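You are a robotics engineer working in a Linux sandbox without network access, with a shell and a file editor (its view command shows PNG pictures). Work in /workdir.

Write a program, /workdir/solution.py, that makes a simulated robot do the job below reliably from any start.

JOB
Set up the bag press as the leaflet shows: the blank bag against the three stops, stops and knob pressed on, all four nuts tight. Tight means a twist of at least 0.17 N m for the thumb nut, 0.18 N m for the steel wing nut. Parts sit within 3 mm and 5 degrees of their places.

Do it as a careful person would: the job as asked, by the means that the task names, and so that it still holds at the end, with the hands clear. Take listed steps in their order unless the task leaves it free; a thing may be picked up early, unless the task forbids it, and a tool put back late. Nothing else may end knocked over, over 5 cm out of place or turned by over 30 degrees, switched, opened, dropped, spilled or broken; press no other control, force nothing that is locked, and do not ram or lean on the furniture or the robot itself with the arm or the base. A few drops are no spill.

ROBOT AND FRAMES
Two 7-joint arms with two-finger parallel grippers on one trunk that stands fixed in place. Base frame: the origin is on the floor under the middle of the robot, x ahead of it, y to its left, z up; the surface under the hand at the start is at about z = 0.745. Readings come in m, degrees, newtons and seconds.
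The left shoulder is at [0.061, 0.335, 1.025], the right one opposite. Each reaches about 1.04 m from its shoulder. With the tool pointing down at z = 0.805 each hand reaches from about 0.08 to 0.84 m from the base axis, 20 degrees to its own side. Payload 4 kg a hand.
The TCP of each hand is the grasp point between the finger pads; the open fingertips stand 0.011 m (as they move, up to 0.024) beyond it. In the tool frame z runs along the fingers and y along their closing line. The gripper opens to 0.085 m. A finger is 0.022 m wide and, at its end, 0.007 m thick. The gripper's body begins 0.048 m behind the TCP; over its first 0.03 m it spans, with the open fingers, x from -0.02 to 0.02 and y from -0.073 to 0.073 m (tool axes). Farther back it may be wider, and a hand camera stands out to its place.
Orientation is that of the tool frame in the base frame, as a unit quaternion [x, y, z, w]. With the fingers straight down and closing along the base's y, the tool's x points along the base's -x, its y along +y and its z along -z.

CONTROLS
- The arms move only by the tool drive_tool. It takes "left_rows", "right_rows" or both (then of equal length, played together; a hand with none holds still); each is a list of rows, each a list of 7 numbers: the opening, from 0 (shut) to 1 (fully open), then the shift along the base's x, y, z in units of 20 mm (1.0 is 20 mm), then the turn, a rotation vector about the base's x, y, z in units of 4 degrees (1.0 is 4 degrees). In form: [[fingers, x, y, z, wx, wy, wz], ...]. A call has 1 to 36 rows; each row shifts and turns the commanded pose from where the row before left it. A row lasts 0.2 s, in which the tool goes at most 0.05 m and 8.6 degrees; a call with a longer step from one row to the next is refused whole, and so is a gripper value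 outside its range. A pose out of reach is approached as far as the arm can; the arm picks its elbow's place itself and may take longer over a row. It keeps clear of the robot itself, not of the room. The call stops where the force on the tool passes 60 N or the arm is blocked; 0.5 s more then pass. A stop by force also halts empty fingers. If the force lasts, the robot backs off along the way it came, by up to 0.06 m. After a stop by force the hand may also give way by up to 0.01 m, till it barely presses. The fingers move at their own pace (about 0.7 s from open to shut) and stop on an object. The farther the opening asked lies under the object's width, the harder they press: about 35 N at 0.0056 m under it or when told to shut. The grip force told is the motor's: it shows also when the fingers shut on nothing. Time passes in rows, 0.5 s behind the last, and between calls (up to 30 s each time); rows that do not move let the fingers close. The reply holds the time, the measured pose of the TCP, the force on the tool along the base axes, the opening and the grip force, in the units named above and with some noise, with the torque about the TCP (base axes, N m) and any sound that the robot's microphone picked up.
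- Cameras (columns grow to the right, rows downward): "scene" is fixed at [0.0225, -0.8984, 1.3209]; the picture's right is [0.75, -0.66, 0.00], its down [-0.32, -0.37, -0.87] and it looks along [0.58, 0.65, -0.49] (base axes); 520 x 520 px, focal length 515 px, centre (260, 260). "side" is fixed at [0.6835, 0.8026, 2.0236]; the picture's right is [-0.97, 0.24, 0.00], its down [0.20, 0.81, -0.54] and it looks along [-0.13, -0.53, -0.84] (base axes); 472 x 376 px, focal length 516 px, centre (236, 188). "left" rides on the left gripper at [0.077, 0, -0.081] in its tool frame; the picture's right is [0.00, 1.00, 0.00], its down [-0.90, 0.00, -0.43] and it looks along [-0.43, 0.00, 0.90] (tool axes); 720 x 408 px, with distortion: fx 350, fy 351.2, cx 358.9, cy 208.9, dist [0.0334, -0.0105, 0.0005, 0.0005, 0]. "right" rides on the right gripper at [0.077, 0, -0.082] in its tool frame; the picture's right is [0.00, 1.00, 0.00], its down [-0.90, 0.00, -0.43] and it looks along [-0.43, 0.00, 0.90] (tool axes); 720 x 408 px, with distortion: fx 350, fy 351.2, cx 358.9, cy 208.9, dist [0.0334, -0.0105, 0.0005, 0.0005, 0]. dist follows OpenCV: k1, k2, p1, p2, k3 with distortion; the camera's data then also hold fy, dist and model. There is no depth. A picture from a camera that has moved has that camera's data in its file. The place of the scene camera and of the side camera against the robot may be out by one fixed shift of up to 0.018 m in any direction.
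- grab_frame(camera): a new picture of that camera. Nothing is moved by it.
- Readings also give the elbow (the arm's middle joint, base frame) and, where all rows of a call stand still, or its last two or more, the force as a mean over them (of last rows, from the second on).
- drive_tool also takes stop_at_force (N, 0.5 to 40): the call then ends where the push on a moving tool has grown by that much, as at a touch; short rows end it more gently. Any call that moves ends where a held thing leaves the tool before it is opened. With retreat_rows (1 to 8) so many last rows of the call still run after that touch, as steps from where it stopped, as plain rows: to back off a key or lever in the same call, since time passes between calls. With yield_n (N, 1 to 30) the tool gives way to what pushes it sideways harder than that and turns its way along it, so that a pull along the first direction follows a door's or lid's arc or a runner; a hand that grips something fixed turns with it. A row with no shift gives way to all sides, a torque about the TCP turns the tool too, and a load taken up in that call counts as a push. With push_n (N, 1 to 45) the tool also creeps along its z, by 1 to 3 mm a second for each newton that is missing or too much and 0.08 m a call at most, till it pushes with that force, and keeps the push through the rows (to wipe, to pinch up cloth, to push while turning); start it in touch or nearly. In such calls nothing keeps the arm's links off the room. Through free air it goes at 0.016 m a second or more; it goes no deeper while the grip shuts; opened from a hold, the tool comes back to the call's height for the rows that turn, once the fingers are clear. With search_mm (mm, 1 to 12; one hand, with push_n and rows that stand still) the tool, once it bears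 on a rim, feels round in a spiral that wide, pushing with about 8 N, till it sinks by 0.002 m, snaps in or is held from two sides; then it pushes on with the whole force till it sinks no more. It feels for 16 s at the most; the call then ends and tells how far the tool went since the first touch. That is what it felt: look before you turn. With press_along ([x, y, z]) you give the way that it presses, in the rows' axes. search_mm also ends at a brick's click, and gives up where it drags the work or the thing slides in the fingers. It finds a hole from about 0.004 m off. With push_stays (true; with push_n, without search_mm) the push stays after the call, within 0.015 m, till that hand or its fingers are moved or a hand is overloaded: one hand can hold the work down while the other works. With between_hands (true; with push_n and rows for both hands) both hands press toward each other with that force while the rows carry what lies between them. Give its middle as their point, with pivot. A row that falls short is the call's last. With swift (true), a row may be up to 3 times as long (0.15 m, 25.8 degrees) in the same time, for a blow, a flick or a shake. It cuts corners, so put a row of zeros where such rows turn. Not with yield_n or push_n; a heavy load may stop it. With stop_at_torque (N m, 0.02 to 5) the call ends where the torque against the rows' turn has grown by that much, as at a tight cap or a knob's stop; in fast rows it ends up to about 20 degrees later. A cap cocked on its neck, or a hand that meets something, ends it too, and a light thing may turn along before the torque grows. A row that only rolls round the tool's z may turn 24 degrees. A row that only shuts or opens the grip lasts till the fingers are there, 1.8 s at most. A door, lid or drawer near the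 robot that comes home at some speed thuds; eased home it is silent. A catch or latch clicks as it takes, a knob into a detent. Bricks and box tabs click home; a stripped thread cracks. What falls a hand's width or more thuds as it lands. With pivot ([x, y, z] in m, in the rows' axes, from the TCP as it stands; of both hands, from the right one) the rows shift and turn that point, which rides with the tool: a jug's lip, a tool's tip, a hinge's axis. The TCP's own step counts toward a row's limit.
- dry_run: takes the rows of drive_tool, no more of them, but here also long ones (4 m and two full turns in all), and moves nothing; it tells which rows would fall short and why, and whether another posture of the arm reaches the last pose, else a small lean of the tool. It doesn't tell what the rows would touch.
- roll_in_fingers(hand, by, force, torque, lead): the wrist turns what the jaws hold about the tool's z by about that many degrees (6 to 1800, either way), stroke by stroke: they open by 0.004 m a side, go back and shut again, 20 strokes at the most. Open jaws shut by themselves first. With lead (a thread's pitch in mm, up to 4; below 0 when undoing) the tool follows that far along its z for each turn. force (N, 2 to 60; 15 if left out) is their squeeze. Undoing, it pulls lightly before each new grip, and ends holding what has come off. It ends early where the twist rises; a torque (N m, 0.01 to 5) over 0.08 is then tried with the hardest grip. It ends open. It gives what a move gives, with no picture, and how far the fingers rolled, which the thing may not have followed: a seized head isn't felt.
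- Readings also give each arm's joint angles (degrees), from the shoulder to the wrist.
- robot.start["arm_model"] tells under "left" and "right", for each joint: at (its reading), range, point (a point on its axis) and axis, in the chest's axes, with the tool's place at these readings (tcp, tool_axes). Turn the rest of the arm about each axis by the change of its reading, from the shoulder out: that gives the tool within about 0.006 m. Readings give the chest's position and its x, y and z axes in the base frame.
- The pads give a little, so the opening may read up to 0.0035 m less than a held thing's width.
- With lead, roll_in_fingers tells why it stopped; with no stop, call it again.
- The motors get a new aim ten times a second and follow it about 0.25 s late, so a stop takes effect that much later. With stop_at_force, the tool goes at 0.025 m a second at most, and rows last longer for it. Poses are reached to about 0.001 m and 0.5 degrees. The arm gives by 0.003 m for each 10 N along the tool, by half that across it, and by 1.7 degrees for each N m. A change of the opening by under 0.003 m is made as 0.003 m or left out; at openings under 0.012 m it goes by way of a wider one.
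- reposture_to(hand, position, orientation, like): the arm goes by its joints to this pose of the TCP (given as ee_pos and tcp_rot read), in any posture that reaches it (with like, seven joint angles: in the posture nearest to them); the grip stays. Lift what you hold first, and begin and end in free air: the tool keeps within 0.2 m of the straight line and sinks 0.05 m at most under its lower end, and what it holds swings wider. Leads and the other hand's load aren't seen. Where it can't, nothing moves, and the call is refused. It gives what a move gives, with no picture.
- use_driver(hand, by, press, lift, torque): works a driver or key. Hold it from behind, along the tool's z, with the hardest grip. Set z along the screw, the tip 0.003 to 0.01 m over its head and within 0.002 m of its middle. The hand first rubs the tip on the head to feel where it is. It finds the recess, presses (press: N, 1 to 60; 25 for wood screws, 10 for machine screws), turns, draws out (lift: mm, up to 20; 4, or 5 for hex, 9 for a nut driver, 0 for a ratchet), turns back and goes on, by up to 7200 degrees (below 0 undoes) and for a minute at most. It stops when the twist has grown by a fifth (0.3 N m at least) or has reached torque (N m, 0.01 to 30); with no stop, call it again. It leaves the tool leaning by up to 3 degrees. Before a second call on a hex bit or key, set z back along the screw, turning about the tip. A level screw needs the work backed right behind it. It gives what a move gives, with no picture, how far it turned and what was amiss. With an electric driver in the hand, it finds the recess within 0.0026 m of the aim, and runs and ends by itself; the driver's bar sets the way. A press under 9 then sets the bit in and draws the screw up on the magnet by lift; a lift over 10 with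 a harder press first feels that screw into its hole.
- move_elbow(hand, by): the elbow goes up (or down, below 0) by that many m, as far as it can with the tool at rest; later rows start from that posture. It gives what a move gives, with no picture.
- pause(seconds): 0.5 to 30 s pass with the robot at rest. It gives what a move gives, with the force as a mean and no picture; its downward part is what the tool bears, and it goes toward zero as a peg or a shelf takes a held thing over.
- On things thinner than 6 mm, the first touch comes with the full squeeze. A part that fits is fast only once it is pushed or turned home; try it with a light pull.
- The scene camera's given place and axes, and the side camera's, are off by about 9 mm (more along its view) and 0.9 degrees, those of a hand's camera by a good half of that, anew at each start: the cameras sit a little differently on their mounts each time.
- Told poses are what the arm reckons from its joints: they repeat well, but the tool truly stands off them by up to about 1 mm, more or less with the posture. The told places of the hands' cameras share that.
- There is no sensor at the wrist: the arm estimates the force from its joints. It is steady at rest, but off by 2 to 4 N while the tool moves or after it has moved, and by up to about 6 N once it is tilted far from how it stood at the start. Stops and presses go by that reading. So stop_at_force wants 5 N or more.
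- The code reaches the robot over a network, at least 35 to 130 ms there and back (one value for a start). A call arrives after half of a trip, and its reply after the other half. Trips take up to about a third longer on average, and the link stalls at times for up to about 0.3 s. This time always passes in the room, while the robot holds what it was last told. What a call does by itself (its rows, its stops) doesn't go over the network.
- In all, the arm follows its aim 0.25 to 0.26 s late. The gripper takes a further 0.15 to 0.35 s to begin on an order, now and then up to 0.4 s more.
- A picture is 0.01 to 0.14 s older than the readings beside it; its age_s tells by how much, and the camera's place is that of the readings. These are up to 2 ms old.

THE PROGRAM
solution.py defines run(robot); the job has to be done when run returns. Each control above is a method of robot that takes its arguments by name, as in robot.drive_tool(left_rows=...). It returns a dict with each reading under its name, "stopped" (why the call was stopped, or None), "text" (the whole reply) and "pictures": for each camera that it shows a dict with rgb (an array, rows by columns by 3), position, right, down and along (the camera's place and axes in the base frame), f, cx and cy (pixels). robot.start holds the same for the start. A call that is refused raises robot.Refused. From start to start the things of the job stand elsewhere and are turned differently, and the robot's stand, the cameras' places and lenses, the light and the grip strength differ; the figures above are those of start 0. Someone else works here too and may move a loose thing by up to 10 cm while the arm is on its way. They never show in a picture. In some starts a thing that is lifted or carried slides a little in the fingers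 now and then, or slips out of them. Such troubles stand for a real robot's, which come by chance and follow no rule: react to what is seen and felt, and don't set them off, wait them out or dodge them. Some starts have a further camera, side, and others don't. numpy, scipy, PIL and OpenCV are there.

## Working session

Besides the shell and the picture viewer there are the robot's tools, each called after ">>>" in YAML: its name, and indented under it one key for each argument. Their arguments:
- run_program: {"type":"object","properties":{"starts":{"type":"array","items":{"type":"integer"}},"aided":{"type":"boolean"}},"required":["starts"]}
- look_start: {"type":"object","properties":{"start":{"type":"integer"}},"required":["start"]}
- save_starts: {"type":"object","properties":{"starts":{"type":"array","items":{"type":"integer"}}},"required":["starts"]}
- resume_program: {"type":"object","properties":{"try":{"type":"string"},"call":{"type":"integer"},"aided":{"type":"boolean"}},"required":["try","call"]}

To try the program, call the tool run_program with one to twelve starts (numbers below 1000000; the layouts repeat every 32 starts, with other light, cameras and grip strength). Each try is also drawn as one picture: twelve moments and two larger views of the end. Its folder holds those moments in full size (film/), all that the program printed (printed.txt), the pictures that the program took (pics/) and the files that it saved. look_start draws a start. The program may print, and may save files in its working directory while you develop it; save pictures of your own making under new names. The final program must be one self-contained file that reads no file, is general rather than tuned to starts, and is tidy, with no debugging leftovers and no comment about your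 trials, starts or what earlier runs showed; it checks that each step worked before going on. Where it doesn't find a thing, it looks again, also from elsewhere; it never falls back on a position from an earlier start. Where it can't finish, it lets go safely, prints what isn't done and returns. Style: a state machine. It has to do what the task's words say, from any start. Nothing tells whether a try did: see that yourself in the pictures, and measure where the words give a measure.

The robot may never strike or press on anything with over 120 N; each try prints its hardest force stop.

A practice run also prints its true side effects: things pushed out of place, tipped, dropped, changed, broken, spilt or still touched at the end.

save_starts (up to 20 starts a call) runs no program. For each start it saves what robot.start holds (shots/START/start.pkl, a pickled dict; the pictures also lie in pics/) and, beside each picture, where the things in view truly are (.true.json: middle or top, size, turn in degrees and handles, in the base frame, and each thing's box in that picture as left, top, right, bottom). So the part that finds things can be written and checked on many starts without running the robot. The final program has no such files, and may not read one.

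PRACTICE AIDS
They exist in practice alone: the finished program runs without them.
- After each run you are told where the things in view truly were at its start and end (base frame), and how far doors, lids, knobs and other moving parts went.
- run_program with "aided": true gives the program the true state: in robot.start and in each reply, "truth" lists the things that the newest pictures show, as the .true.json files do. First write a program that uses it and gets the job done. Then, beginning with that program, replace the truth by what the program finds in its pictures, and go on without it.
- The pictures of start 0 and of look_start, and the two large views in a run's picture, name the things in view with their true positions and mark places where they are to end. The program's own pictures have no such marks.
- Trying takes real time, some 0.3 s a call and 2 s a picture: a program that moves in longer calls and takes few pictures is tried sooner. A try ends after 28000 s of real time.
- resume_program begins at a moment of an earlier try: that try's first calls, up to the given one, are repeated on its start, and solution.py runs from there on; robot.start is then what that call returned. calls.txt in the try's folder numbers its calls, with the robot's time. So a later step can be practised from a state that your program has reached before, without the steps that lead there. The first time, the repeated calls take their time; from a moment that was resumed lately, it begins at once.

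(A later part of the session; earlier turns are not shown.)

```bash
cd /workdir; cat src/h_job.py
```

```text
# ---------------------------------------------------------------- the job

# Places to look at (mm, plate's frame), each with the yaw of the hand.
SURVEY = {"left": [(-330, -60, -90), (-330, 90, 0), (-330, -70, 0), (-330, 230, 90), (-350, 270, 0), (-330, -40, 90),
                   (-110, 30, 45), (-60, 230, 150)],
          "right": [(360, -80, -90), (380, 200, -90), (380, 210, 0), (380, 30, 0), (380, -120, 0), (360, -50, 90),
                    (20, 0, -45), (150, 230, -150)]}
SEARCH_SPOTS = [(100, -160), (300, -130), (470, -130), (470, 60), (300, 60), (470, 260), (300, 260), (100, 60)]
SEARCH_YAWS = [-45, 45, 110]
PINS_OF = {PLATE: PLATE_PINS, BAR: BAR_PINS, SCREEN: SCREEN_PINS}
BAG_CONTACTS = np.array([(-145, 2.5, 0), (-141.5, -57.5, 0), (102.5, -57.5, 0)]) * MM
THREAD_PITCH = 1 * MM
MOST_TROUBLES, MOST_ROUNDS, MOST_NUDGES = 8, 14, 12


class Trouble(Exception):
    """Something did not go as planned."""


class Step:
    """One part to be fitted: its place on its base, and how far above that place it first meets the base (mm).

    A part that has to be pressed or screwed home stays perched above its place till then.
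    """

    def __init__(self, kind, base, spot, entry, perch=0.0, yaw=0.0):
        self.kind, self.base, self.spot = kind, base, placed(*np.multiply(spot, MM), yaw)
        self.entry, self.perch = entry * MM, perch * MM
        self.troubles = self.rounds = self.stagings = self.searches = self.nudges = 0

    def covers(self, points, margin):
        """Which of these points of the base lie under the part in its place, or within the margin round it."""
        points, corners = self.spot.inv(points)[..., :2], self.kind.shape.corners[:, :2]
        return ((points > corners.min(0) - margin) & (points < corners.max(0) + margin)).all(-1)

    def pins(self):
        """The shape of the base's pins at the part's place, or None."""
        pins = [pin for pin in PINS_OF[self.base] if self.covers(pin.mean(0) * MM, 0.018)]
        return Shape(pins, step=0.7) if pins and self.kind is not BAG else None


def leaflet_steps():
    return ([Step(STOP, PLATE, (*xy, 0), 9, 3) for xy in STOP_PINS]
            + [Step(REST, PLATE, (*xy, 0), 14) for xy in REST_PLACES]
            + [Step(BLOCK, PLATE, (*xy, 0), 40) for xy in HINGE_STUDS]
            + [Step(BAR, PLATE, (0, 95, 0), 21)]
            + [Step(KEEPER, PLATE, (*xy, 21), 19) for xy in HINGE_STUDS]
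            + [Step(THUMB_NUT, PLATE, (*xy, 30), 10, 6.5) for xy in HINGE_STUDS]
            + [Step(BAG, PLATE, (19.5, -1.2, 0), 18), Step(SCREEN, BAR, (0, -95.3, 3), 19)]
            + [Step(JAW, BAR, (*xy, 23), 21) for xy in BAR_STUDS]
            + [Step(WING_NUT, BAR, (*xy, 31.3), 12.7, 9, 90) for xy in BAR_STUDS]
            + [Step(KNOB, SCREEN, (0, -85, 20), 9, 3), Step(SQUEEGEE, PLATE, (0, SLOT_Y, 0), 18)])


class Job:
    """The state machine.  A state is a method that returns the next state, or raises Trouble."""

    def __init__(self, robot):
        self.robot, self.world, self.steps = robot, World(), leaflet_steps()
        self.arms = [Arm(robot, side) for side in ("left", "right")]
        self.arm = self.thing = self.obstacle = self.transfer = self.target = self.lost = None
        self.holding = self.plate_in_doubt = False

    def run(self, state):
        while state:
            try:
                state = state()
            except (Trouble, self.robot.Refused) as trouble:
                print(f"{self.step.kind.name}: {trouble}")
                self.step.troubles += 1
                state = None if state == self.give_up else self.recover if self.step.troubles < MOST_TROUBLES else self.give_up

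    @property
    def step(self):
        return self.steps[0]

    @property
    def goal(self):
        return self.world.one(self.step.base).pose @ self.step.spot

    @property
    def snapped(self):
        """Whether a snap was heard since the part was picked up."""
        return any("snap" in arm.news for arm in self.arms)

    def favouring(self, arm, by):
        return {other: by * (other is not arm) for other in self.arms}

    def nearest_arm(self, place):
        return min(self.arms, key=lambda arm: np.linalg.norm(arm.shoulder - place))

    # ------------------------------------------------------------ moving and looking

    def use(self, arm):
        """Makes this the working arm, with the other one out of its way."""
        if self.arm not in (None, arm):
            self.park()
        self.arm = arm

    def park(self):
        self.go(Pose(self.arm.shoulder + 0.29 * X + 0.21 * self.arm.outward + 0.03 * Z, DOWN))

    def go(self, pose, opening=None):
        """Takes the hand, and what it holds, through free air to the pose."""
        arm, load = self.arm, self.thing if self.holding else None
        if opening is not None:
            arm.asked_opening = opening
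        for attempt in range(3):
            way = route(self.world, arm, pose, load)
            if way and arm.move(*way, pace=0.028 if load else 0.045) and distance(arm.aim, arm.pose) < 6 * MM:
                arm.trim()
                arm.raise_elbow()
                return
            log("go failed", bool(way), arm.reply["stopped"], pose.p - arm.pose.p)  #DEV
            arm.take_pose_as_aim()
            self.check_hold()
            arm.raise_elbow()
            if attempt or not way:
                retreat = Pose(arm.shoulder + (0.36, 0, 0.09), tool_rotation(arm.yaw))
                arm.move(*route(self.world, arm, retreat, load) or [arm.aim.raised(0.05)])
                arm.unwind()
        arm.missed.append(pose)
        raise Trouble("the arm found no way")

    def descend(self, above, below, force, pace):
        """Goes straight down from one pose to the other; tells whether it met nothing on the way."""
        return self.arm.move(above, below, pace=pace, stop_at_force=force)

    def check_hold(self):
        if self.holding and (self.arm.opening < self.transfer.width - 5 * MM or "left the tool" in self.arm.news):
            held = self.arm.pose @ self.thing.in_hand
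            lowest = held(self.thing.shape.corners)[:, 2].min()
            self.thing.pose, self.holding = held.raised(self.world.ground(held.p[None], self.thing)[0] - lowest), False
            raise Trouble("it slipped out of the fingers")

    def look_at(self, place, span, yaw=None, *but, along=Z):
        """Two views of the place, from a little apart."""
        arm, pose = self.arm, viewpoint(self.world, self.arm, place, span, yaw, *but, along=along)
        if not pose:
            raise Trouble("there is no view of it")
        self.go(pose, FULL_OPENING)
        views = [arm.look()]
        others = [pose.shifted(side * 0.05 * pose.R[:, 1]) for side in (1, -1)]
        other = min(others, key=lambda it: arm.strain(it.p, it.R) - 99 * self.world.clearance(hand_boxes(FULL_OPENING), it))
        self.go(other if arm.strain(other.p, other.R) < np.inf else pose.raised(0.03))
        return views + [arm.look()]

    def tour(self, arm, spots, span):
        """Pictures of these spots; those that the arm cannot get to see are left out."""
        pictures = []
        for x, y, yaw in spots:
            target = self.world.plate.pose((x * MM, y * MM, 0.06 if abs(yaw) == 150 else -PLATE_THICKNESS))
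            pose = viewpoint(self.world, arm, target, span, yaw)
            if pose:
                self.use(arm)
                self.go(pose, FULL_OPENING)
                pictures.append(arm.picture())
        return pictures

    def sight_base(self, views):
        """Puts the step's base where these views show it; that cancels the errors of the arm and its camera."""
        base, pins = self.world.one(self.step.base), self.step.pins
        views = self.world.dress(views, base, *self.world.all(PINS))
        pose = slid_onto_edges(views, [base.shape, pins] if pins else [base.shape], base.pose, 8 * MM)
        if pins:
            pose, score = centred_on_pins(views, pins, pose)
        else:
            pose = fit(views, base.shape, pose, (1.5, 1.5, 0.02, 0.01, 0.01, 0.1), (3, 2, 2))
            score = edge_score(views, base.shape, pose)
        log("base", ((pose @ self.step.spot).p - self.goal.p) / MM, score)  #DEV
        show("base", views[0], (pins or base.shape, pose))  #DEV
        if score < 0.4 - 0.04 * self.step.troubles:
            self.plate_in_doubt = True
            raise Trouble(f"the {base.kind.name} is not where it was seen")
        self.plate_in_doubt |= distance(pose, base.pose) > 4 * MM
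        motion = pose @ base.pose.inv
        self.world.shift(base, motion)
        return motion

    def sight_in_place(self, views):
        """Tells whether these views show the part at the step's place or perched over it; if so, its pose is set."""
        thing, step = self.thing, self.step
        views = self.world.dress(views, thing)
        starts = [slid_onto_edges(views, [thing.shape], self.goal @ placed(z=rise, yaw=yaw), 4 * MM)
                  for rise in {0, step.perch} for yaw in (range(0, 180, 10) if step.kind is WING_NUT else [0])]
        fits = [fit(views, thing.shape, start, (2, 2, 2, 1.5, 1.5, 5), (6, 4, 3, 2, 2)) for start in starts]
        seen = best(Thing(thing.kind, pose, edge_score(views, thing.shape, pose)) for pose in fits)
        log("in place", (seen.place - self.goal(thing.shape.centre)) / MM, rotation_vector(seen.pose.R @ self.goal.R.T), seen.rating, colour_score(views, thing.kind, seen.pose))  #DEV
        show("check", views[0], (thing.shape, seen.pose))  #DEV
        if seen.rating < 0.5 or not self.at_place(seen):
            return False
        thing.pose = seen.pose
        return True

    # ------------------------------------------------------------ states: finding things

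    def find_plate(self):
        """Looks from where the hands start, from their easy postures, and then from ever higher up."""
        views = [arm.view(self.robot.start["pictures"][arm.side]) for arm in self.arms]
        for rise in (0, 0.06, 0.12):
            for arm in self.arms:
                arm.move(arm.aim.shifted(rise * (Z - arm.outward))) if rise else arm.unwind()
                views.append(arm.look())
            for view in views:
                view.grey = colour_cast(view.smooth[view.open_area > 0][::50])
            self.world.spot_plate(views)
            if self.world.plate:
                return self.survey
        return self.give_up

    def survey(self):
        """Tours the bench with both cameras, calibrates them on those pictures, and finds all the things."""
        world, views = self.world, []
        for arm in self.arms:
            pictures = self.tour(arm, SURVEY[arm.side], 0.28)
            if not calibrate(arm, pictures):
                raise Trouble(f"the {arm.side} camera does not make out its fingers")
            bench = world.plate.pose(np.random.default_rng(0).uniform((0.26, -0.18, -0.018), (0.46, 0.37, -0.018), (300, 3)) * (-arm.outward[1], 1, 1))
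            own = [arm.view(picture) for picture in pictures]
            arm.grey = colour_cast(np.vstack([view.sample(view.project(bench)[None])[0][view.sees(bench)] for view in own]))
            views += [arm.view(picture) for picture in pictures]
        world.spot_fixtures(views)
        world.spot_loose_things(views, LOOSE_KINDS)
        log_world(world)  #DEV
        return self.choose

    def choose(self):
        """Picks the part for the leaflet's next step."""
        world = self.world
        if not self.steps:
            return self.finish
        if self.plate_in_doubt:
            return self.track_plate
        if self.lost:
            return self.search_nearby
        if world.open_hunches():
            return self.follow_hunch
        if not world.loose(self.step.kind):
            return self.search
        self.step.rounds += 1
        self.thing = min(world.loose(self.step.kind), key=lambda thing: (
            not self.at_place(thing), not self.in_the_way(thing), thing.troubles, thing is not self.thing,
            thing.pose.tilt + 50 * np.linalg.norm(thing.place - self.goal.p)))
        if self.obstacle in world.things:
            self.thing = self.obstacle
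        elif not self.in_the_way(self.thing):
            self.thing = next(filter(self.in_the_way, world.loose(*SMALL_KINDS)), self.thing)
        return self.inspect if self.step.rounds <= MOST_ROUNDS else self.give_up

    def in_the_way(self, thing):
        """Whether the thing lies at, under or next to the step's place."""
        return self.step.covers((self.world.one(self.step.base).pose.inv @ thing.pose)(thing.shape.points), 8 * MM).any()

    def at_place(self, thing):
        """Whether the thing sits at the step's place, or perches over it."""
        if thing.kind is not self.step.kind:
            return False
        apart = thing.place - self.goal(thing.shape.centre)
        if thing.kind is BAG:
            return thing.pose.tilt < 20 and np.linalg.norm(apart) < 0.06
        pose = min((thing.pose @ same for same in thing.kind.same), key=lambda it: distance(it, self.goal))
        square = (np.linalg.norm(rotation_vector(pose.R @ self.goal.R.T)) < 5
                  and np.ptp((pose(thing.shape.corners) - self.goal(thing.shape.corners))[:, 2]) < 5 * MM)
        return (np.linalg.norm(apart[:2]) < 4.5 * MM and -3 * MM < apart[2] < self.step.perch + 3 * MM
                and (thing.pose.tilt < 9 if self.step.perch else square))

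    def follow_hunch(self):
        """Takes a close look at the likeliest of the patches that were unclear from afar."""
        _, kinds, place = hunch = max(self.world.open_hunches(), key=lambda hunch: hunch[0])
        self.world.hunches = [other for other in self.world.hunches if other is not hunch]
        if viewpoint(self.world, self.nearest_arm(place), place, 0.17):
            self.use(self.nearest_arm(place))
            seen = self.world.spot_at(self.look_at(place, 0.17), kinds, place)
            log("hunch", place, seen and (seen.kind.name, seen.rating))  #DEV
        return self.choose

    def look_for(self, kind, tours):
        views = [arm.view(picture) for arm, spots in tours.items() for picture in self.tour(arm, spots, 0.26)]
        self.world.hunches = []
        for all_ways in (False, True):
            self.world.spot_loose_things(views, [kind], all_ways)
        log_world(self.world)  #DEV
        return self.choose

    def search_nearby(self):
        """Looks for a lost part round where it was last."""
        thing, self.lost = self.lost, None
        x, y, _ = self.world.plate.pose.inv(thing.place) / MM
        return self.look_for(thing.kind, {self.nearest_arm(thing.place): [(x, y - 50, 0), (x, y + 50, 0), (x - 50, y, 90), (x + 50, y, -90)]})

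    def search(self):
        """Looks for the missing part over the whole bench, from new sides each time."""
        if self.step.searches == len(SEARCH_YAWS):
            return self.give_up
        yaw = SEARCH_YAWS[self.step.searches]
< truncated lines 299-416 >
...s += 1
            return self.set_down
        thing.pose = view.hand @ thing.in_hand
        if not blind:
            self.target = self.sight_base([view]) @ self.target
        return self.seat

    def set_down(self):
        """Lowers the part onto the mat, for a new grip or for the other hand."""
        tool = self.target @ self.thing.in_hand.inv
        self.go(tool.raised(0.015))
        self.check_hold()
        self.arm.move(tool.raised(-0.5 * MM), pace=0.004, stop_at_force=10)
        log("set down", (self.arm.pose.p - tool.p) / MM, self.arm.reply["stopped"])  #DEV
        self.release()
        self.obstacle = None
        return self.choose

    def seat(self):
        """Lowers the part onto its pins or into its place; where it bears on a rim, it feels for the way in."""
        arm, step, tool = self.arm, self.step, self.target @ self.thing.in_hand.inv
        above = tool.raised(step.entry + 0.01)
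        self.go(above)
        self.check_hold()
        arm.move(above)
        if step.kind is SCREEN:
            tool = self.lead_in(tool)
        for attempt in range(5):
            height = arm.pose.p[2] - tool.p[2]
            if attempt == 0 or height > step.entry + 3 * MM:
                arm.move(tool.raised(-0.006), pace=0.0025, stop_at_force=7)
            else:
                arm.feel_down(12)
            log("seat", (arm.pose.p - tool.p) / MM, rotation_vector(arm.pose.R @ tool.R.T), arm.force, (arm.reply["stopped"] or "")[:50])  #DEV
            self.check_hold()
            on_its_pins = attempt > 1 and step.entry - 6 * MM > height
            if arm.pose.p[2] - tool.p[2] < step.perch + (6.5 if on_its_pins else 1.5) * MM:
                self.release()
                return self.fasten
            if np.linalg.norm((arm.pose.p - tool.p)[:2]) > 8 * MM:
                break
        raise Trouble("it does not go down")

    def lead_in(self, tool):
        """Brings the screen in edge by edge, first against the bar's back, then against one cheek; returns the pose for seating it."""
        across, away = self.target.R[:, 0], self.target.R[:, 1]
        side = np.sign(self.target.inv(tool.p)[0])

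        def posed(pitch, roll, outward, forward, up):
            leaning = tool.turned(turn(across, -pitch) @ turn(away, side * roll), self.target((side * 0.1, 0.095, 0)))
            return leaning.shifted((side * outward * across + forward * away + up * Z) * MM)

        for way, lowered in (([posed(4.5, 0, 0, -3, 22)], posed(4.5, 0, 0, -3, 12)),
                             ([posed(4.5, 0, 0, 1, 12), posed(0, 0, 0, 1, 12), posed(0, 3, -3.5, 1, 12)], posed(0, 3, -3.5, 1, 4))):
            self.arm.move(*way, pace=0.002, swing=1.5)
            if not self.arm.move(lowered, pace=0.003, stop_at_force=8):
                raise Trouble("it meets something on its way in")
        self.arm.move(posed(0, 3, 2.5, 1, 4), posed(0, 0, 2.5, 1, 4), posed(0, 0, 0, 1, 3), pace=0.002, swing=1)
        return posed(0, 0, 0, 1, 0)

    def release(self):
        arm = self.arm
        self.thing.pose, self.holding = arm.pose @ self.thing.in_hand, False
        arm.set_opening(self.transfer.last_opening)
        if not arm.move(arm.aim.shifted(0.04 * way_out(arm.aim)), pace=0.015):
            arm.take_pose_as_aim()

    def lay_bag(self):
        """Stands the bag just behind the front stops, and lowers it onto its back with the far finger."""
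        arm, bag = self.arm, self.thing
        tool, foot = self.target @ bag.in_hand.inv, self.target((0, -57.5 * MM, 0))
        across = self.goal.R[:, 0]
        leaning = tool.turned(turn(across, -10), foot)
        arm.move(tool, leaning, pace=0.006, swing=3)
        self.holding = False
        arm.set_opening(0.022)
        top = self.target((0, 57.5 * MM, 0))
        tips = leaning((0, 0, fingertip(0.022) - 0.014))
        along = (tips - top) @ across * across
        arc = [Pose(foot + turn(across, -angle) @ (top - foot) + along - 0.011 * self.goal.R[:, 1] - (fingertip(0.022) - 0.014) * tool.R[:, 2], tool.R)
               for angle in range(20, 61, 5)]
        arm.move(*arc, pace=0.008, swing=3)
        arm.move(arm.aim.shifted(0.02 * self.goal.R[:, 1]), arm.aim.shifted(0.025 * self.goal.R[:, 1] + 0.04 * Z), pace=0.006)
        bag.pose = self.goal.shifted(3 * MM * across)
        return self.align_bag

    # ------------------------------------------------------------ states: making a part fast

    def fasten(self):
        return {STOP: self.press, KNOB: self.press, THUMB_NUT: self.screw_thumb_nut, WING_NUT: self.screw_wing_nut,
                BAG: self.align_bag}.get(self.step.kind, self.check)

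    def press(self):
        """Presses the part home with the shut fingertips, listening for its snap."""
        thing = self.thing
        top = np.r_[thing.pose.p[:2], self.goal(thing.shape.corners)[:, 2].max()]
        stance = fingertip_stance(self.world, self.favouring(self.arm, 1), top, thing)
        if not stance:
            raise Trouble("no hand can press it")
        arm, pose = stance
        self.use(arm)
        self.go(pose.raised(0.015), 0)
        self.descend(pose.raised(0.014), pose.raised(-0.045), 40, 0.003)
        left = abs(arm.pose.p[2] - pose.p[2])
        if not self.snapped and left < self.step.perch + MM:
            arm.move(pose.raised(-0.037), pace=0.003)
        log("pressed", (arm.pose.p - pose.p) / MM, arm.force, self.snapped)  #DEV
        arm.move(pose.raised(0.03))
        if left > (self.step.perch + MM if self.snapped else 1.2 * MM * (self.step.troubles > 1)):
            raise Trouble("it is not home")
        thing.pose = Pose(np.r_[thing.pose.p[:2], self.goal.p[2]], self.goal.R)
        return self.check

    def begin_strokes(self, height, opening, carried):
        """Strokes round the nut as it will sit in the end, and how far above that it is now."""
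        nut = self.thing
        rise = np.clip(nut.pose.p[2] - self.goal.p[2], 0, self.step.perch)
        nut.pose = placed(*nut.pose.p[:2], self.goal.p[2], nut.pose.yaw)
        strokes = plan_strokes(self.world, self.favouring(self.arm, 1), nut, height, opening, carried)
        if not strokes:
            raise Trouble("no hand can turn it")
        log("strokes", strokes.arm.side, strokes.lean, strokes.first, strokes.last, rise / MM)  #DEV
        self.use(strokes.arm)
        return strokes, rise

    def straddle(self, strokes, yaw, rise, opening):
        """Brings the open fingers down round the nut."""
        self.go(strokes.at(yaw, 0.034), opening)
        if not self.descend(strokes.at(yaw, 0.032), strokes.at(yaw, rise), 12, 0.005):
            raise Trouble("the fingers met something on their way down")

    def screw_thumb_nut(self):
        """Turns the nut with the hardest grip, stroke by stroke, till it stands and its corners force the fingers apart."""
        strokes, rise = self.begin_strokes(6.5 * MM, 0.034, True)
        arm, first, last = self.arm, strokes.first, strokes.last
        self.straddle(strokes, first, rise, 0.034)
        while rise > -6 * THREAD_PITCH:
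            arm.set_opening(0.015)
            if abs(arm.opening - 0.023) > 3 * MM:
                raise Trouble("the fingers did not shut on it")
            openings = []
            for start, end in itertools.pairwise([first, *np.linspace(last, last + 44, 5 if rise < MM else 1)[::-1]]):
                strokes.sweep(start, end, max(rise, 0))
                openings.append(arm.opening)
            log("stroke", rise / MM, (arm.pose.p - arm.aim.p) / MM, arm.force, np.round(np.array(openings) / MM, 1))  #DEV
            arm.set_opening(0.034)
            if (openings - np.minimum.accumulate(openings)).max() > 0.6 * MM:
                arm.move(arm.aim.raised(0.04), pace=0.015)
                return self.check
            rise -= (first - last) / 360 * THREAD_PITCH
            strokes.sweep(last, first, max(rise, 0))
        raise Trouble("it does not get tight")

    def screw_wing_nut(self):
        """Drives the wings round between the nearly shut fingers, half a turn a time, till the twist rises twice running."""
        strokes, rise = self.begin_strokes(10 * MM, 0.047, False)
        arm, wings, last, tight = self.arm, self.thing.pose.yaw, strokes.last + 15, 0

        def entry():
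            return strokes.first - (strokes.first - wings) % 180

        yaw = entry()
        self.straddle(strokes, yaw, rise, 0.03)
        while rise > -5 * THREAD_PITCH:
            arm.set_opening(0.02)
            if arm.opening > 0.026:
                raise Trouble("the wings lie across the fingers")
            through = strokes.sweep(yaw, last, max(rise, 0), rise < 2.3 * MM, stop_at_torque=0.4)
            log("stroke", rise / MM, yaw, arm.yaw, (arm.pose.p - arm.aim.p) / MM, arm.force, arm.torque, (arm.reply["stopped"] or "")[:60])  #DEV
            for _ in range(0 if through else 5):
                if arm.torque[2] < 0.42:
                    arm.move(strokes.at(arm.yaw - 3, max(rise, 0)))
                    log("   on", arm.torque[2], arm.opening)  #DEV
            rise -= max(yaw - arm.yaw - 35, 0) / 360 * THREAD_PITCH
            wings, twist = arm.yaw + 35, arm.let_go(0.047)
            log("   twist", twist)  #DEV
            tight = tight + 1 if twist > 0.26 else 0
            if tight == 2:
                arm.move(arm.aim.raised(0.04), pace=0.015)
                self.thing.pose = placed(*self.thing.pose.p, wings)
                return self.check
            strokes.sweep(arm.yaw, entry(), max(rise, 0))
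            yaw = entry()
        raise Trouble("it does not get tight")

    def align_bag(self):
        """Measures the gaps between the bag and the three stops."""
        world, bag = self.world, self.thing
        views = self.look_at(self.goal.p, 0.3, 0, bag)
        world.track_stops(views)
        views = world.dress(views, bag)
        starts = [slid_onto_edges(views, [bag.shape], pose, 0.018) for pose in (placed(*bag.pose.p[:2], PLATE_LEVEL, bag.pose.yaw), self.goal)]
        seen = best(sighting(views, BAG, fit(views, bag.shape, start, (4, 4, 0.05, 0.02, 0.02, 4), (8, 5, 3, 2, 2))) for start in starts)
        log("bag", (self.goal.inv @ seen.pose).p / MM, (self.goal.inv @ seen.pose).yaw, seen.rating)  #DEV
        show("bag", views[0], (bag.shape, seen.pose), (THREE_STOPS_SHAPE, world.plate.pose))  #DEV
        if seen.rating < SURE:
            raise Trouble("it does not lie flat on the plate")
        bag.pose = seen.pose
        return self.nudge_bag if self.bag_gaps().max() > (1 + 0.15 * self.step.nudges) * MM else self.next_step

    def bag_gaps(self):
        """How far the bag stands off the left stop and off the two front stops."""
        moved = (self.goal.inv @ self.thing.pose)(BAG_CONTACTS) - BAG_CONTACTS
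        return moved[(0, 1, 2), (0, 1, 1)]

    def nudge_bag(self):
        """Closes the widest gap: the shut fingertips push the bag's opposite edge, no farther than the gap is wide."""
        bag, gaps, pad = self.thing, self.bag_gaps(), 6.65 * MM
        self.step.nudges += 1
        if gaps.argmax() == 0:
            inward, edges = -X, [(145, y, 0) for y in (0, -20, 20)]
        else:
            inward, edges = -Y, [(x, 57.5, 0) for x in ((-20, -137), (-20, 99))[gaps.argmax() - 1]]
        for edge in np.multiply(edges, MM):
            start = bag.pose(edge - (pad + 2 * MM) * inward)
            reach = self.goal.R @ inward * ((edge - self.goal.inv(start)) @ inward - pad + 0.5 * MM)
            stance = fingertip_stance(self.world, self.favouring(self.arm, 2), start, bag, reach=reach)
            if stance and self.step.nudges < MOST_NUDGES:
                arm, pose = stance
                self.use(arm)
                self.go(pose.raised(0.015), 0)
                arm.move(pose.raised(0.014), pose.raised(-2 * MM), pace=0.004)
                pose = pose.raised(arm.pose.p[2] - pose.p[2] - 0.2 * MM)
                arm.move(pose, pose.shifted(reach), pace=0.002)
                log("nudged", reach / MM, (arm.pose.p - arm.aim.p) / MM, (pose.p[2] - stance[1].p[2]) / MM, arm.force)  #DEV
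                arm.move(pose.shifted(reach - 2 * MM * unit(reach)), pose.raised(0.03), pace=0.01)
                return self.align_bag
        raise Trouble("it does not come to lie against the stops")

    # ------------------------------------------------------------ states: checking, recovering, ending

    def check(self):
        """Looks whether the part sits at its place; if not, it finds out how else the part lies."""
        thing = self.thing
        views = self.look_at(thing.place, 0.15 + thing.shape.radius, None, thing)
        if not self.sight_in_place(views):
            self.lost = None if self.world.spot_again(views, thing) else thing
            self.plate_in_doubt = True
            raise Trouble("it does not sit at its place")
        return self.next_step

    def next_step(self):
        thing, goal = self.thing, self.goal
        self.plate_in_doubt |= np.linalg.norm((thing.pose.p - goal.p)[:2]) > 3 * MM
        thing.pose = placed(*goal.p, thing.pose.yaw if thing.kind is WING_NUT else goal.yaw)
        thing.base, self.obstacle = self.world.one(self.step.base), None
        self.steps.pop(0)
        return self.choose

    def track_plate(self):
        """Looks whether the plate has been shifted."""
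        self.plate_in_doubt = False
        self.world.track_plate(self.look_at(self.world.plate.pose.p, 0.36, None, *self.world.all(BAG, SCREEN)))
        return self.choose

    def recover(self):
        """Frees the hand, setting down what it holds, so that the step can begin anew."""
        arm, thing = self.arm, self.thing
        if not self.world.all(PINS):
            return self.survey if self.world.plate else self.find_plate
        if thing:
            thing.troubles += 1
        self.plate_in_doubt |= self.step.troubles % 3 == 2
        arm.take_pose_as_aim()
        if self.holding:
            arm.move(arm.aim.raised(0.05), pace=0.015)
            self.check_hold()
            self.target = plan_putting_aside(self.world, arm, thing)
            if self.target:
                return self.set_down
            return self.give_up
        if self.world.clearance(hand_boxes(arm.opening), arm.pose) < 0.01:
            arm.set_opening(min(arm.opening + 2 * PLAY, FULL_OPENING))
            arm.move(arm.aim.raised(0.04), pace=0.015)
        return self.choose

    def give_up(self):
        """Lets go of what is held where it touches down, and tells what is not done."""
        print("Not done:", ", ".join(step.kind.name for step in self.steps))
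        if self.holding:
            self.arm.move(self.arm.aim.raised(MAT_LEVEL - self.arm.aim.p[2]), pace=0.005, stop_at_force=8)
            self.release()
        if self.arm:
            self.park()

    def finish(self):
        self.park()
        print("The bag press is set up.")


def run(robot):
    job = Job(robot)
    job.run(job.find_plate)
```

```bash
cd /workdir; sed -n 292,420p src/h_job.py
```

```text
        return self.look_for(thing.kind, {self.nearest_arm(thing.place): [(x, y - 50, 0), (x, y + 50, 0), (x - 50, y, 90), (x + 50, y, -90)]})

    def search(self):
        """Looks for the missing part over the whole bench, from new sides each time."""
        if self.step.searches == len(SEARCH_YAWS):
            return self.give_up
        yaw = SEARCH_YAWS[self.step.searches]
        self.step.searches += 1
        return self.look_for(self.step.kind, {arm: [(x * -arm.outward[1], y, yaw * arm.outward[1]) for x, y in SEARCH_SPOTS] for arm in self.arms})

    def next_transfer(self, arms):
        world, thing, step, goal = self.world, self.thing, self.step, self.goal
        if step.kind is BAG:
            goal = goal @ Pose((3 * MM, -51.5 * MM, 59 * MM), turn(X, 90))
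        if thing.kind is not step.kind or thing is self.obstacle:
            transfer = plan_moving_aside(world, arms, thing)
        elif thing.kind is WING_NUT and abs(thing.pose.R[2, 1]) > 0.92:
            transfer = plan_righting(world, arms, thing)
        else:
            transfer = plan_transfer(world, arms, thing, goal, step.entry, 3 + step.stagings)
        return transfer or plan_rough_transfer(world, arms, thing)

    def inspect(self):
        """Takes a close look at the part, with the hand that is to pick it up."""
        thing, yaw = self.thing, None
        transfer = None if self.at_place(thing) else self.next_transfer(self.favouring(self.arm, 0.3))
        if transfer and thing.kind in SMALL_KINDS:
            yaw = yaw_and_lean((transfer.start @ transfer.take).R)[0]
        self.use(transfer.arm if transfer else self.nearest_arm(thing.place))
        views = self.look_at(thing.place, 0.15 + thing.shape.radius, yaw, thing, along=thing.telling_line)
        if thing.kind is self.step.kind and self.in_the_way(thing) and self.sight_in_place(views):
            return self.fasten
        place, line = thing.place, thing.telling_line
        there = self.world.spot_again(views, thing)
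        log("inspect", thing.kind.name, there and ((thing.place - place) / MM, thing.pose.p, thing.pose.yaw, thing.pose.tilt, thing.rating))  #DEV
        show("inspect", views[0], (thing.shape, thing.pose))  #DEV
        if not there:
            self.lost = thing
            raise Trouble("it is not where it was seen")
        if self.at_place(thing):
            return self.fasten
        return self.plan if np.linalg.norm(thing.place - place) < 0.03 and abs(thing.telling_line @ line) > 0.8 else self.choose

    def plan(self):
        """Plans the part's next transfer; if no hand gets at it, its nearest neighbour is to be moved first."""
        thing = self.thing
        self.transfer = self.next_transfer(self.favouring(self.arm, 2))
        if not self.transfer:
            self.obstacle = self.world.nearest_obstacle(thing)
            raise Trouble(f"no hand can take the {thing.kind.name}")
        log_transfer(self.transfer)  #DEV
        self.use(self.transfer.arm)
        return self.sight_bar if thing.kind is SCREEN and self.transfer.final else self.grasp

    def sight_bar(self):
        """The screen will hide the bar from the hand that carries it, so that hand looks at the bar first."""
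        transfer, bar = self.transfer, self.world.one(BAR)
        views = self.look_at(bar.place, 0.2, yaw_and_lean((transfer.goal @ transfer.hold).R)[0])
        transfer.goal = self.sight_base(views) @ transfer.goal
        return self.grasp

    # ------------------------------------------------------------ states: moving a part

    def grasp(self):
        """Makes sure from just above that the part is still there, takes it and lifts it."""
        arm, thing, transfer = self.arm, self.thing, self.transfer
        tool = transfer.start @ transfer.take
        back = way_out(tool)
        self.go(tool.shifted(0.035 * back), transfer.first_opening)
        views = self.world.dress([arm.look()], thing)
        seen = fit(views, thing.shape, transfer.start, (2, 2, 0.02, 0.02, 0.02, 1), (6, 4, 3, 2))
        log("pregrasp", (seen(thing.shape.centre) - thing.place) / MM, rotation_vector(seen.R @ transfer.start.R.T), edge_support(views, thing.shape, seen), edge_score(views, thing.shape, seen))  #DEV
        show("pregrasp", views[0], (thing.shape, seen))  #DEV
        if thing.kind is not BAG:
            if edge_score(views, thing.shape, seen) < 0.35:
                raise Trouble("it has been moved")
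            tool = seen @ transfer.take
        if not (arm.move(tool.shifted(0.03 * back)) and arm.move(tool, pace=0.005, stop_at_force=12)):
            raise Trouble("the fingers met something on their way down")
        arm.set_opening(0 if transfer.rough else max(0, transfer.width - 8 * MM))
        log("gripped", arm.opening, transfer.width, (arm.pose.inv @ tool).p / MM)  #DEV
        if transfer.rough:
            transfer.width = max(arm.opening, 8 * MM)
        if not transfer.width - 4.5 * MM < arm.opening < max(transfer.width + 2.5 * MM, transfer.first_opening - 7.5 * MM):
            raise Trouble("the fingers did not shut on it")
        thing.in_hand = Pose((arm.pose.inv @ tool).p * (1, 0, 1)) @ transfer.hold.inv
        self.holding = True
        for any_arm in self.arms:
            any_arm.news = ""
        arm.move(arm.aim.raised(0.045), pace=0.012)
        self.check_hold()
        return self.carry

    def sight_held(self, view):
        """Finds how the part sits in the fingers: as it was taken, unless the picture clearly shows that it slid."""
        thing = self.thing
        expected, axes = view.hand @ thing.in_hand, view.hand.R
        pose = fit([view], thing.shape, expected, (1, 0.05, 0.02, 0.02, 0.1, 0.02), (5, 3, 2, 2), axes)
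        starts = [expected.turned(turn(axes[:, 1], angle), view.hand.p).shifted(-drop * Z) for angle in (-8, 0, 8) for drop in (0, 4 * MM)]
        slid = max((fit([view], thing.shape, start, (5, 0.05, 5, 0.05, 10, 0.05), (10, 6, 4, 3, 2, 2), axes) for start in starts),
                   key=lambda it: edge_score([view], thing.shape, it))
        scores = [edge_score([view], thing.shape, it) for it in (pose, slid)]
        log("held", *[(axes.T @ (it(thing.shape.centre) - expected(thing.shape.centre)) / MM, axes.T @ rotation_vector(it.R @ expected.R.T)) for it in (pose, slid)], scores)  #DEV
        clearly = scores[1] > scores[0] + 0.1 + 0.2 * ramp(distance(slid, pose), 4 * MM, 1.5 * MM)
        thing.in_hand = view.hand.inv @ (slid if clearly else pose)
        show("held", view, (thing.shape, view.hand @ thing.in_hand))  #DEV
        if max(scores) < 0.25:
            raise Trouble("it has twisted in the fingers")

    def carry(self):
        """Brings the part near its target, and looks at both."""
        arm, thing, transfer, step = self.arm, self.thing, self.transfer, self.step
        self.target = transfer.goal
        above = (self.target @ thing.in_hand.inv).raised(0.018 + step.entry * transfer.final)
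        blind = thing.kind in (BAG, SCREEN) or not transfer.final
        base = self.world.one(step.base)
        self.go(above if blind else hover_pose(self.world, arm, thing, above, base.pose((step.pins or base.shape).points)))
        self.check_hold()
        if thing.kind is BAG:
            return self.lay_bag
        view = arm.look()
        if not transfer.rough:
            self.sight_held(view)
        if not transfer.final:
            step.stagings += 1
            return self.set_down
        thing.pose = view.hand @ thing.in_hand
        if not blind:
            self.target = self.sight_base([view]) @ self.target
```

```bash
cd /workdir; cat src/f_world.py
```

```text
# ---------------------------------------------------------------- what is known of the bench

RESTING, FREE = (6, 6, 0.8, 0.7, 0.7, 15), (6, 6, 5, 15, 15, 15)
DOUBTFUL, LIKELY, SURE = 0.6, 0.76, 0.85
BENCH, BAG_CORNER = (-570, 570, -215, 380), (-480, -180, 20, 290)
BENCH_FRONT = -0.306
STANDING = Pose((0, 0, 0.061), turn(X, 93))


def best(things):
    return max(things, key=lambda thing: thing.rating, default=None)


def nearest_resting(kind, pose):
    """The resting that is most like this pose, and the thing's own direction that points up in it."""
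    ways = [(resting, same.R.T @ resting.R[2]) for resting in kind.restings for same in kind.same]
    return min(ways, key=lambda way: angle_between(way[1], pose.R[2]))


class World:
    """The things found so far, each where it was last seen."""

    def __init__(self):
        self.things, self.hunches = [], []
        self.plate = self.mat = None

    def all(self, *kinds):
        return [thing for thing in self.things if thing.kind in kinds]

    def one(self, kind):
        return self.plate if kind is PLATE else self.all(kind)[0]

    def loose(self, *kinds):
        return [thing for thing in self.all(*kinds) if not thing.base]

    def others(self, *things):
        return [thing for thing in self.things if thing not in things]

    def forget(self, *things):
        self.things = self.others(*things)

    def without(self, *things):
        world = copy.copy(self)
        world.forget(*things)
        return world

    def riders(self, base):
        """The base with all that is fitted to it."""
        return [base] + [rider for thing in self.things if thing.base is base for rider in self.riders(thing)]

    def shift(self, base, motion):
        for thing in self.riders(base):
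            thing.pose = motion @ thing.pose

    def missing(self, kind):
        return len(self.all(kind)) < kind.count

    def open_hunches(self):
        """The unclear patches that could be a part that is still missing."""
        return [hunch for hunch in self.hunches if any(map(self.missing, hunch[1]))]

    def area(self, x0, x1, y0, y1, z, cell):
        """A chart of this part of the bench, given in mm in the plate's frame."""
        corners = self.plate.pose(box(x0, x1, y0, y1, 0, 0) * MM)
        return Chart(corners.min(0), corners.max(0), z, cell)

    def ground(self, points, *but):
        """The height of the bench, the mat, the plate or the screen under the points."""
        level = np.full(len(points), BENCH_LEVEL)
        for surface in (self.mat, self.plate):
            inside = (np.abs(surface.pose.inv(points)[:, :2]) < surface.shape.corners[:, :2].max(0)).all(1)
            level[inside] = surface.pose.p[2]
        for screen in self.all(SCREEN):
            if screen not in but and screen.pose.tilt < 5:
                beyond_mesh = (np.abs(screen.pose.inv(points)[:, :2]) - (0.08, 0.075)).max(1)
                level = np.where(beyond_mesh < 0.02, screen.pose.p[2] + 0.02 * (beyond_mesh > 0), level)
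        return level

    def levels(self, place, reach):
        """The heights on which a thing near this place may lie."""
        return sorted(set(self.ground(place + lathe([(0, 0), (reach, 0)], sides=8))))

    def dress(self, views, *but):
        """The views, knowing of all things but these."""
        for view in views:
            view.surfaces = [surface for surface in (self.mat, self.plate) if surface]
        return [view.among(self.others(*but)) for view in views]

    def overlap(self, thing, *but):
        """The share of the thing that would lie inside other things."""
        points = thing.pose(thing.shape.points)
        inside = points[:, 2] < self.ground(points, thing, *but) - 4 * MM
        for other in self.others(thing, *but):
            if np.linalg.norm(other.place - thing.place) < other.shape.radius + thing.shape.radius:
                inside |= other.shape.contains(other.pose.inv(points), -0.5 * MM)
        return inside.mean()

    def clearance(self, boxes, pose, *but, enough=0.02):
        """How far these boxes stay from the ground and from all things but these."""
        corners, back = pose(box_corners(boxes)), pose.inv
        gap = min(enough, (corners[:, 2] - self.ground(corners, *self.all(SCREEN))).min())
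        things = [self.plate] + self.others(*but)
        roughly = box_gaps(back([thing.place for thing in things]), boxes) - [thing.shape.radius for thing in things]
        for thing in itertools.compress(things, roughly < gap):
            gap = min(gap, box_gaps((back @ thing.pose)(thing.shape.points), boxes).min(),
                      thing.shape.gaps(thing.pose.inv(corners)).min())
        return gap

    def has_room(self, thing, pose):
        """Whether the thing could stand here, on one level and clear of all else."""
        return (np.ptp(self.ground(pose(thing.shape.corners), thing)) < MM
                and self.clearance(thing.shape.boxes, pose.raised(0.02), thing) > 6 * MM
                and self.overlap(Thing(thing.kind, pose), thing) == 0)

    def nearest_obstacle(self, thing):
        """The loose part that crowds this one most, or None."""
        def room(other):
            points = other.pose(other.shape.points)
            apart = np.linalg.norm(points[:, :2] - thing.place[:2], axis=1) - (points[:, 2] - thing.place[2])
            return apart.min() + 0.03 * other.troubles

        return min((other for other in self.loose(SQUEEGEE, BAR, *SMALL_KINDS) if other is not thing and room(other) < 0.08),
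                   key=room, default=None)

    def free_spots(self, thing, wishes, highest=PLATE_LEVEL):
        """For each wished place, a level spot near it with room for the thing."""
        chart = self.area(*BENCH, 0, 5 * MM)
        level = self.ground(chart.grid.reshape(-1, 3), *self.all(SCREEN)).reshape(chart.shape).astype(np.float32)
        free = ((cv2.dilate(level, None) == cv2.erode(level, None)) & (level > MAT_LEVEL - MM) & (level < highest + MM)).astype(np.uint8)
        for other in self.others(thing):
            for piece in other.shape.pieces:
                cells = (other.pose(piece)[:, :2] - chart.low) / chart.cell
                cv2.fillConvexPoly(free, cv2.convexHull(np.round(cells[:, ::-1]).astype(np.int32)), 0)
        room = cv2.distanceTransform(free, cv2.DIST_L2, 3) * chart.cell - min(thing.shape.radius, 0.05)
        costs = [np.linalg.norm(chart.grid[..., :2] - wish[:2], axis=2) / 0.1 + 3 * ramp(room, 0.06, 0.01) + 9 * (room < 0.01)
                 for wish in wishes]
        cells = {np.unravel_index(cost.argmin(), chart.shape) for cost in costs}
        return [np.r_[chart.grid[cell][:2], level[cell]] for cell in sorted(cells)]

    # ------------------------------------------------------------ small parts

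    def likeliest(self, sightings):
        """The sightings in order: first the one that is best borne out, explains most, and lies as things do."""
        most = max(thing.evidence for thing in sightings) + 1

        def likelihood(thing):
            resting, up = nearest_resting(thing.kind, thing.pose)
            on_a_step = len(self.levels(thing.place, thing.shape.radius)) > 1
            propped = ramp(angle_between(up, thing.pose.R[2]), 2, 6) * (0.03 if on_a_step else 0.1)
            return (thing.rating + 0.3 * np.log((thing.evidence + 1) / most) + 0.08 * (resting is thing.kind.restings[0])
                    - propped - self.overlap(thing))

        return sorted(sightings, key=likelihood, reverse=True)

    def settle(self, thing, eye):
        """Slides the thing along the line of sight till it touches the ground; pictures tell its distance least well."""
        up = nearest_resting(thing.kind, thing.pose)[1]
        if angle_between(up, thing.pose.R[2]) < 4 and thing.kind in SMALL_KINDS:
            thing.pose = thing.pose.turned(Rotation.align_vectors([Z], [thing.pose.R @ up])[0].as_matrix(), thing.place)
        points = thing.pose(thing.shape.points)
        gaps = [(points[:, 2] - self.ground(points + shift, thing)).min() for shift in lathe([(0, 0), (2 * MM, 0)], sides=4)]
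        gap, sight = min(gaps, key=abs), unit(eye - thing.place)
        if abs(gap) < 5 * MM:
            thing.pose = thing.pose.shifted(-gap * sight / sight[2])

    def identify(self, views, kinds, place, thorough=False, hints=()):
        """The small part of one of these kinds that best explains what shows at this place."""
        views = nearest_views(views, place, 3)
        if not views:
            return None
        levels = self.levels(place, 0.015)

        def guesses(ways, count):
            ranked = {kind: silhouette_guesses(views, kind, place, ways(kind)) for kind in kinds}
            most = max(found[0][0] for found in ranked.values())
            return [(kind, pose) for kind in kinds for cover, pose in ranked[kind][:count] if cover >= min(0.6 * most, most)]

        found = [sighting(views, kind, fit(views[:2], kind.shape, pose, RESTING, (5, 3, 2)))
                 for kind, pose in guesses(lambda kind: [way.raised(z) for way in kind.restings for z in levels], 14)]
        found += [sighting(views, thing.kind, fit(views, thing.shape, thing.pose, RESTING)) for thing in hints]
        found = self.likeliest(found)[:4]
        if len(views) > 1 and found[0].rating > 0.4:
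            found += [sighting(views, thing.kind, fit(views, thing.shape, thing.pose, FREE, (5, 4, 3, 2, 2))) for thing in found]
            if thorough and best(found).rating < 1:
                found += [sighting(views, kind, fit(views, kind.shape, pose, FREE, (8, 6, 4, 3, 2, 2)))
                          for kind, pose in guesses(lambda kind: [way.raised(levels[0]) for way in kind.leanings], 40)]
        return self.likeliest(found)[0]

    def spot_small_parts(self, views, kinds, anywhere=False, patience=12):
        """Adds the missing parts of these kinds that the views clearly show; unclear patches become hunches."""
        flat = self.all(BAG, SCREEN) if anywhere else []
        chart, tried = self.area(*BENCH, MAT_LEVEL + 8 * MM, 1.5 * MM), [hunch[1:] for hunch in self.hunches]
        for tone, place in colour_patches(self.dress(views, *flat), chart, sorted({kind.tone for kind in kinds})):
            alike = lookalikes(tone)
            taken = any(np.linalg.norm((thing.place - place)[:2]) < thing.shape.radius for thing in self.all(*SMALL_KINDS))
            again = any(alike == kinds_tried and np.linalg.norm((place - there)[:2]) < 0.012 for kinds_tried, there in tried)
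            printed = not anywhere and any((np.abs(screen.pose.inv(place)[:2]) < 0.1).all() for screen in self.all(SCREEN))
            if taken or again or printed or not patience or not any(self.missing(kind) for kind in alike if kind in kinds):
                continue
            tried.append((alike, place))
            place = np.r_[place[:2], self.ground(place[None])[0] + 8 * MM]
            thing = self.identify(self.dress(views, *flat), alike, place)
            if not (thing and self.admit(thing, SURE)):
                self.hunches.append((thing.rating - 0.05 * len(self.hunches) if thing else 0.0, alike, place))
                patience -= 1

    def admit(self, thing, least):
        """Adds a sighting that is good enough; if there are then too many of its kind, the worst one goes."""
        if thing.rating < least or self.overlap(thing) > 0.2 or self.mat.pose.inv(thing.place)[1] < BENCH_FRONT:
            return False
        self.things.append(thing)
        self.forget(*sorted(self.all(thing.kind), key=lambda other: (bool(other.base), other.rating))[:-thing.kind.count])
        return True

    # ------------------------------------------------------------ large things

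    def sight(self, views, kind, pose, slack):
        """A sighting of a large thing near this pose."""
        near = clearest_views(self.dress(views), kind.shape, pose, 4 if kind.shape.radius < 0.2 else len(views))
        return sighting(near, kind, fit(near, kind.shape, pose, slack, (8, 5, 3, 2, 2)))

    def sight_large(self, views, kind, restings, area, yaws, count=5):
        """Sightings of a large thing that rests in one of these ways within the area."""
        found = []
        for resting in restings:
            points = resting(kind.shape.points)
            lengths = np.array([np.sum(np.abs(points[:, 2] - z) < 2 * MM) for z in points[:, 2]])
            height = points[lengths > 0.5 * lengths.max(), 2].max()
            middle = resting.inv(points[np.abs(points[:, 2] - height) < 2 * MM].mean(0))
            for pose in outline_candidates(self.dress(views), kind.shape, resting, height, area, yaws, count):
                for flip in (0, 180) if np.ptp(yaws) > 150 and kind is not SCREEN else (0,):
                    found.append(self.sight(views, kind, pose.turned(turn(Z, flip), pose(middle)), (8, 8, 0.3, 0.7, 0.7, 3)))
        return found

    def pin_score(self, views, screen, pose):
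        """How well the views show the screen's pin where this pose puts it."""
        pin = Shape(SCREEN_PINS, step=0.7)
        views = clearest_views(self.dress(views, screen), pin, pose, 4)
        return edge_score(views, pin, fit(views, pin, pose, (1, 1, 0.3, 0.01, 0.01, 0.01), (3, 2)))

    def spot_large(self, views, kind, area=BENCH, all_ways=False, hints=()):
        """Adds this large loose thing if the views show it within the area."""
        restings = kind.restings if kind is SQUEEGEE or all_ways and kind is not SCREEN else kind.restings[:1]
        yaws = range(0, 180, 2 if kind.shape.radius > 0.1 else 4)
        chart = self.area(*area, MAT_LEVEL, 2.5 * MM)
        if kind is BAG:
            yaw = round(self.plate.pose.yaw)
            found = self.sight_large(views, BAG, [STANDING], chart, range(yaw - 30, yaw + 31, 2))
            found += [self.sight(views, BAG, best(found).pose @ placed(x * MM), RESTING) for x in (-24, -12, 12, 24)]
        else:
            found = self.sight_large([view.among([self.plate]) for view in views], kind, restings, chart, yaws)
        if all_ways:
            found += self.sight_large(views, kind, restings, self.area(-150, 150, -150, 150, PLATE_LEVEL, 2.5 * MM), yaws)
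        found += [self.sight(views, kind, pose, slack) for pose in hints for slack in (RESTING, FREE)]
        thing = best(thing for thing in found if self.overlap(thing) < 0.15)
        if not thing or thing.rating < DOUBTFUL + 0.1 * (kind is BAR):
            return None
        if kind is SCREEN:
            thing.pose = max((thing.pose @ way for way in TWO_WAYS), key=lambda pose: self.pin_score(views, thing, pose))
        if kind is BAG and thing.pose.tilt > 60:
            self.things.append(Thing(BAG_STAND, placed(*thing.pose((0, -0.05, 0))[:2], MAT_LEVEL, thing.pose.yaw)))
        self.things.append(thing)
        return thing

    def spot_again(self, views, thing):
        """Looks for the thing at its last place; tells whether it is there, else it is forgotten."""
        self.forget(thing, *self.all(BAG_STAND) * (thing.kind is BAG and thing.pose.tilt > 60))
        if thing.kind in SMALL_KINDS:
            seen = self.spot_at(views, lookalikes(thing.kind.tone), thing.place, [thing])
        else:
            x, y, _ = self.plate.pose.inv(thing.place) / MM
            seen = self.spot_large(views, thing.kind, (x - 120, x + 120, y - 120, y + 120), thing.troubles > 0, [thing.pose])
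        if seen and seen.kind is thing.kind:
            thing.pose, thing.rating = seen.pose, seen.rating
            self.things = self.others(seen) + [thing]
        return thing in self.things

    def spot_at(self, views, kinds, place, hints=()):
        """Adds the small part that close views show at this place, and returns it."""
        thing = self.identify(self.dress(views), kinds, place, True, hints)
        if thing:
            self.settle(thing, np.mean([view.pose.p for view in views], 0))
        return thing if thing and self.admit(thing, LIKELY if hints else SURE) else None

    def spot_plate(self, views):
        """Finds the plate roughly; till the mat and the leaflet are found, all the room behind it counts as taken."""
        middle = colour_peak(views, "green", Chart((0.1, -0.6), (1.1, 0.6), PLATE_LEVEL, 6 * MM), 0.29)
        plate = best(self.sight_large(views, PLATE, [placed(z=PLATE_THICKNESS)],
                                      Chart(middle - 0.05, middle + 0.05, MAT_LEVEL, 3 * MM), range(-120, -59, 2)))
        if plate and plate.rating > DOUBTFUL:
            self.plate = Thing(PLATE, placed(*plate.pose.p[:2], PLATE_LEVEL, plate.pose.yaw))
            self.mat = Thing(MAT, self.plate.pose.raised(-PLATE_THICKNESS))
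            self.things = [Thing(EASEL, self.mat.pose @ placed(x, 0.17)) for x in (-0.05, 0.05)]

    def plate_near(self, views, pose):
        """A sighting of the plate within a few centimetres of this pose."""
        near = clearest_views(views, PLATE_SHAPE, pose, 6)
        pose = fit(near, PLATE_SHAPE, pose, (15, 15, 0.05, 0.005, 0.005, 2), (14, 8, 5, 3))
        pose = slid_onto_edges(near, [PLATE_SHAPE, PINS_SHAPE], pose, 0.027)
        pose = fit(views, WHOLE_PLATE_SHAPE, pose, (2, 2, 0.05, 0.005, 0.005, 0.5), (3, 2, 2))
        return sighting(near, PLATE, placed(*pose.p[:2], PLATE_LEVEL, pose.yaw))

    def track_plate(self, views):
        """Finds where the plate has been shifted to; what is fitted to it has gone along."""
        yaw, middle = round(self.plate.pose.yaw), self.plate.pose.p[:2]
        found = [self.plate_near(self.dress(views, *self.all(PINS)), self.plate.pose)]
        if found[0].rating < SURE:
            views = self.dress(views, *self.riders(self.plate))
            chart = Chart(middle - 0.12, middle + 0.12, MAT_LEVEL, 3 * MM)
            found += [self.plate_near(views, pose) for pose in
                      outline_candidates(views, PLATE_SHAPE, placed(z=PLATE_THICKNESS), PLATE_THICKNESS, chart, range(yaw - 20, yaw + 21, 2), 3)]
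        seen = best(found)
        log("plate", (seen.pose.p - self.plate.pose.p) / MM, seen.pose.yaw - self.plate.pose.yaw, [it.rating for it in found])  #DEV
        if seen.rating > DOUBTFUL:
            self.shift(self.plate, seen.pose @ self.plate.pose.inv)

    def track_stops(self, views):
        """Puts the plate where the three stops on it show."""
        views = self.dress(views, *self.all(STOP, PINS, BAG))
        pose = slid_onto_edges(views, [THREE_STOPS_SHAPE], self.plate.pose, 0.01)
        pose = fit(views, THREE_STOPS_SHAPE, pose, (3, 3, 0.3, 0.01, 0.01, 1), (5, 3, 2, 2))
        self.shift(self.plate, placed(*pose.p[:2], PLATE_LEVEL, pose.yaw) @ self.plate.pose.inv)

    def spot_fixtures(self, views):
        """Finds the plate exactly, the mat under it and the leaflet's easel behind it."""
        self.things = []
        self.plate.pose = self.plate_near(views, self.plate.pose).pose
        yaw = round(self.plate.pose.yaw)
        mat = best(self.sight_large(views, MAT, [placed(z=MAT_THICKNESS)],
                                    self.area(-200, 200, -150, 200, BENCH_LEVEL, 3 * MM), range(yaw - 6, yaw + 7), 3))
        self.mat.pose = placed(*mat.pose.p[:2], MAT_LEVEL, mat.pose.yaw)
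        feet = outline_candidates(views, LEAFLET_SHAPE, Pose(), 3 * MM, self.area(-250, 250, 165, 330, MAT_LEVEL, 2.5 * MM),
                                  np.arange(yaw - 8, yaw + 8, 0.5), 3)
        near = clearest_views(views, LEAFLET_SHAPE, feet[0], 8)
        leaflet = best(sighting(near, LEAFLET, fit(near, LEAFLET_SHAPE, foot @ placed(x * MM), (10, 5, 0.3, 0.1, 0.1, 1), (12, 6, 3)))
                       for foot in feet for x in range(-60, 61, 12))
        self.things = [Thing(PINS, self.plate.pose), Thing(EASEL, leaflet.pose)]
        self.things[0].base = self.plate
        return min(mat.rating, leaflet.rating) > DOUBTFUL

    def spot_loose_things(self, views, kinds, all_ways=False):
        """Adds what is missing of these kinds, the large ones first."""
        for kind in kinds:
            if kind not in SMALL_KINDS and self.missing(kind):
                self.spot_large(views, kind, BAG_CORNER if kind is BAG and not all_ways else BENCH, all_ways)
        if any(self.missing(kind) for kind in kinds if kind in SMALL_KINDS):
            self.spot_small_parts(views, [kind for kind in kinds if kind in SMALL_KINDS], all_ways)
```

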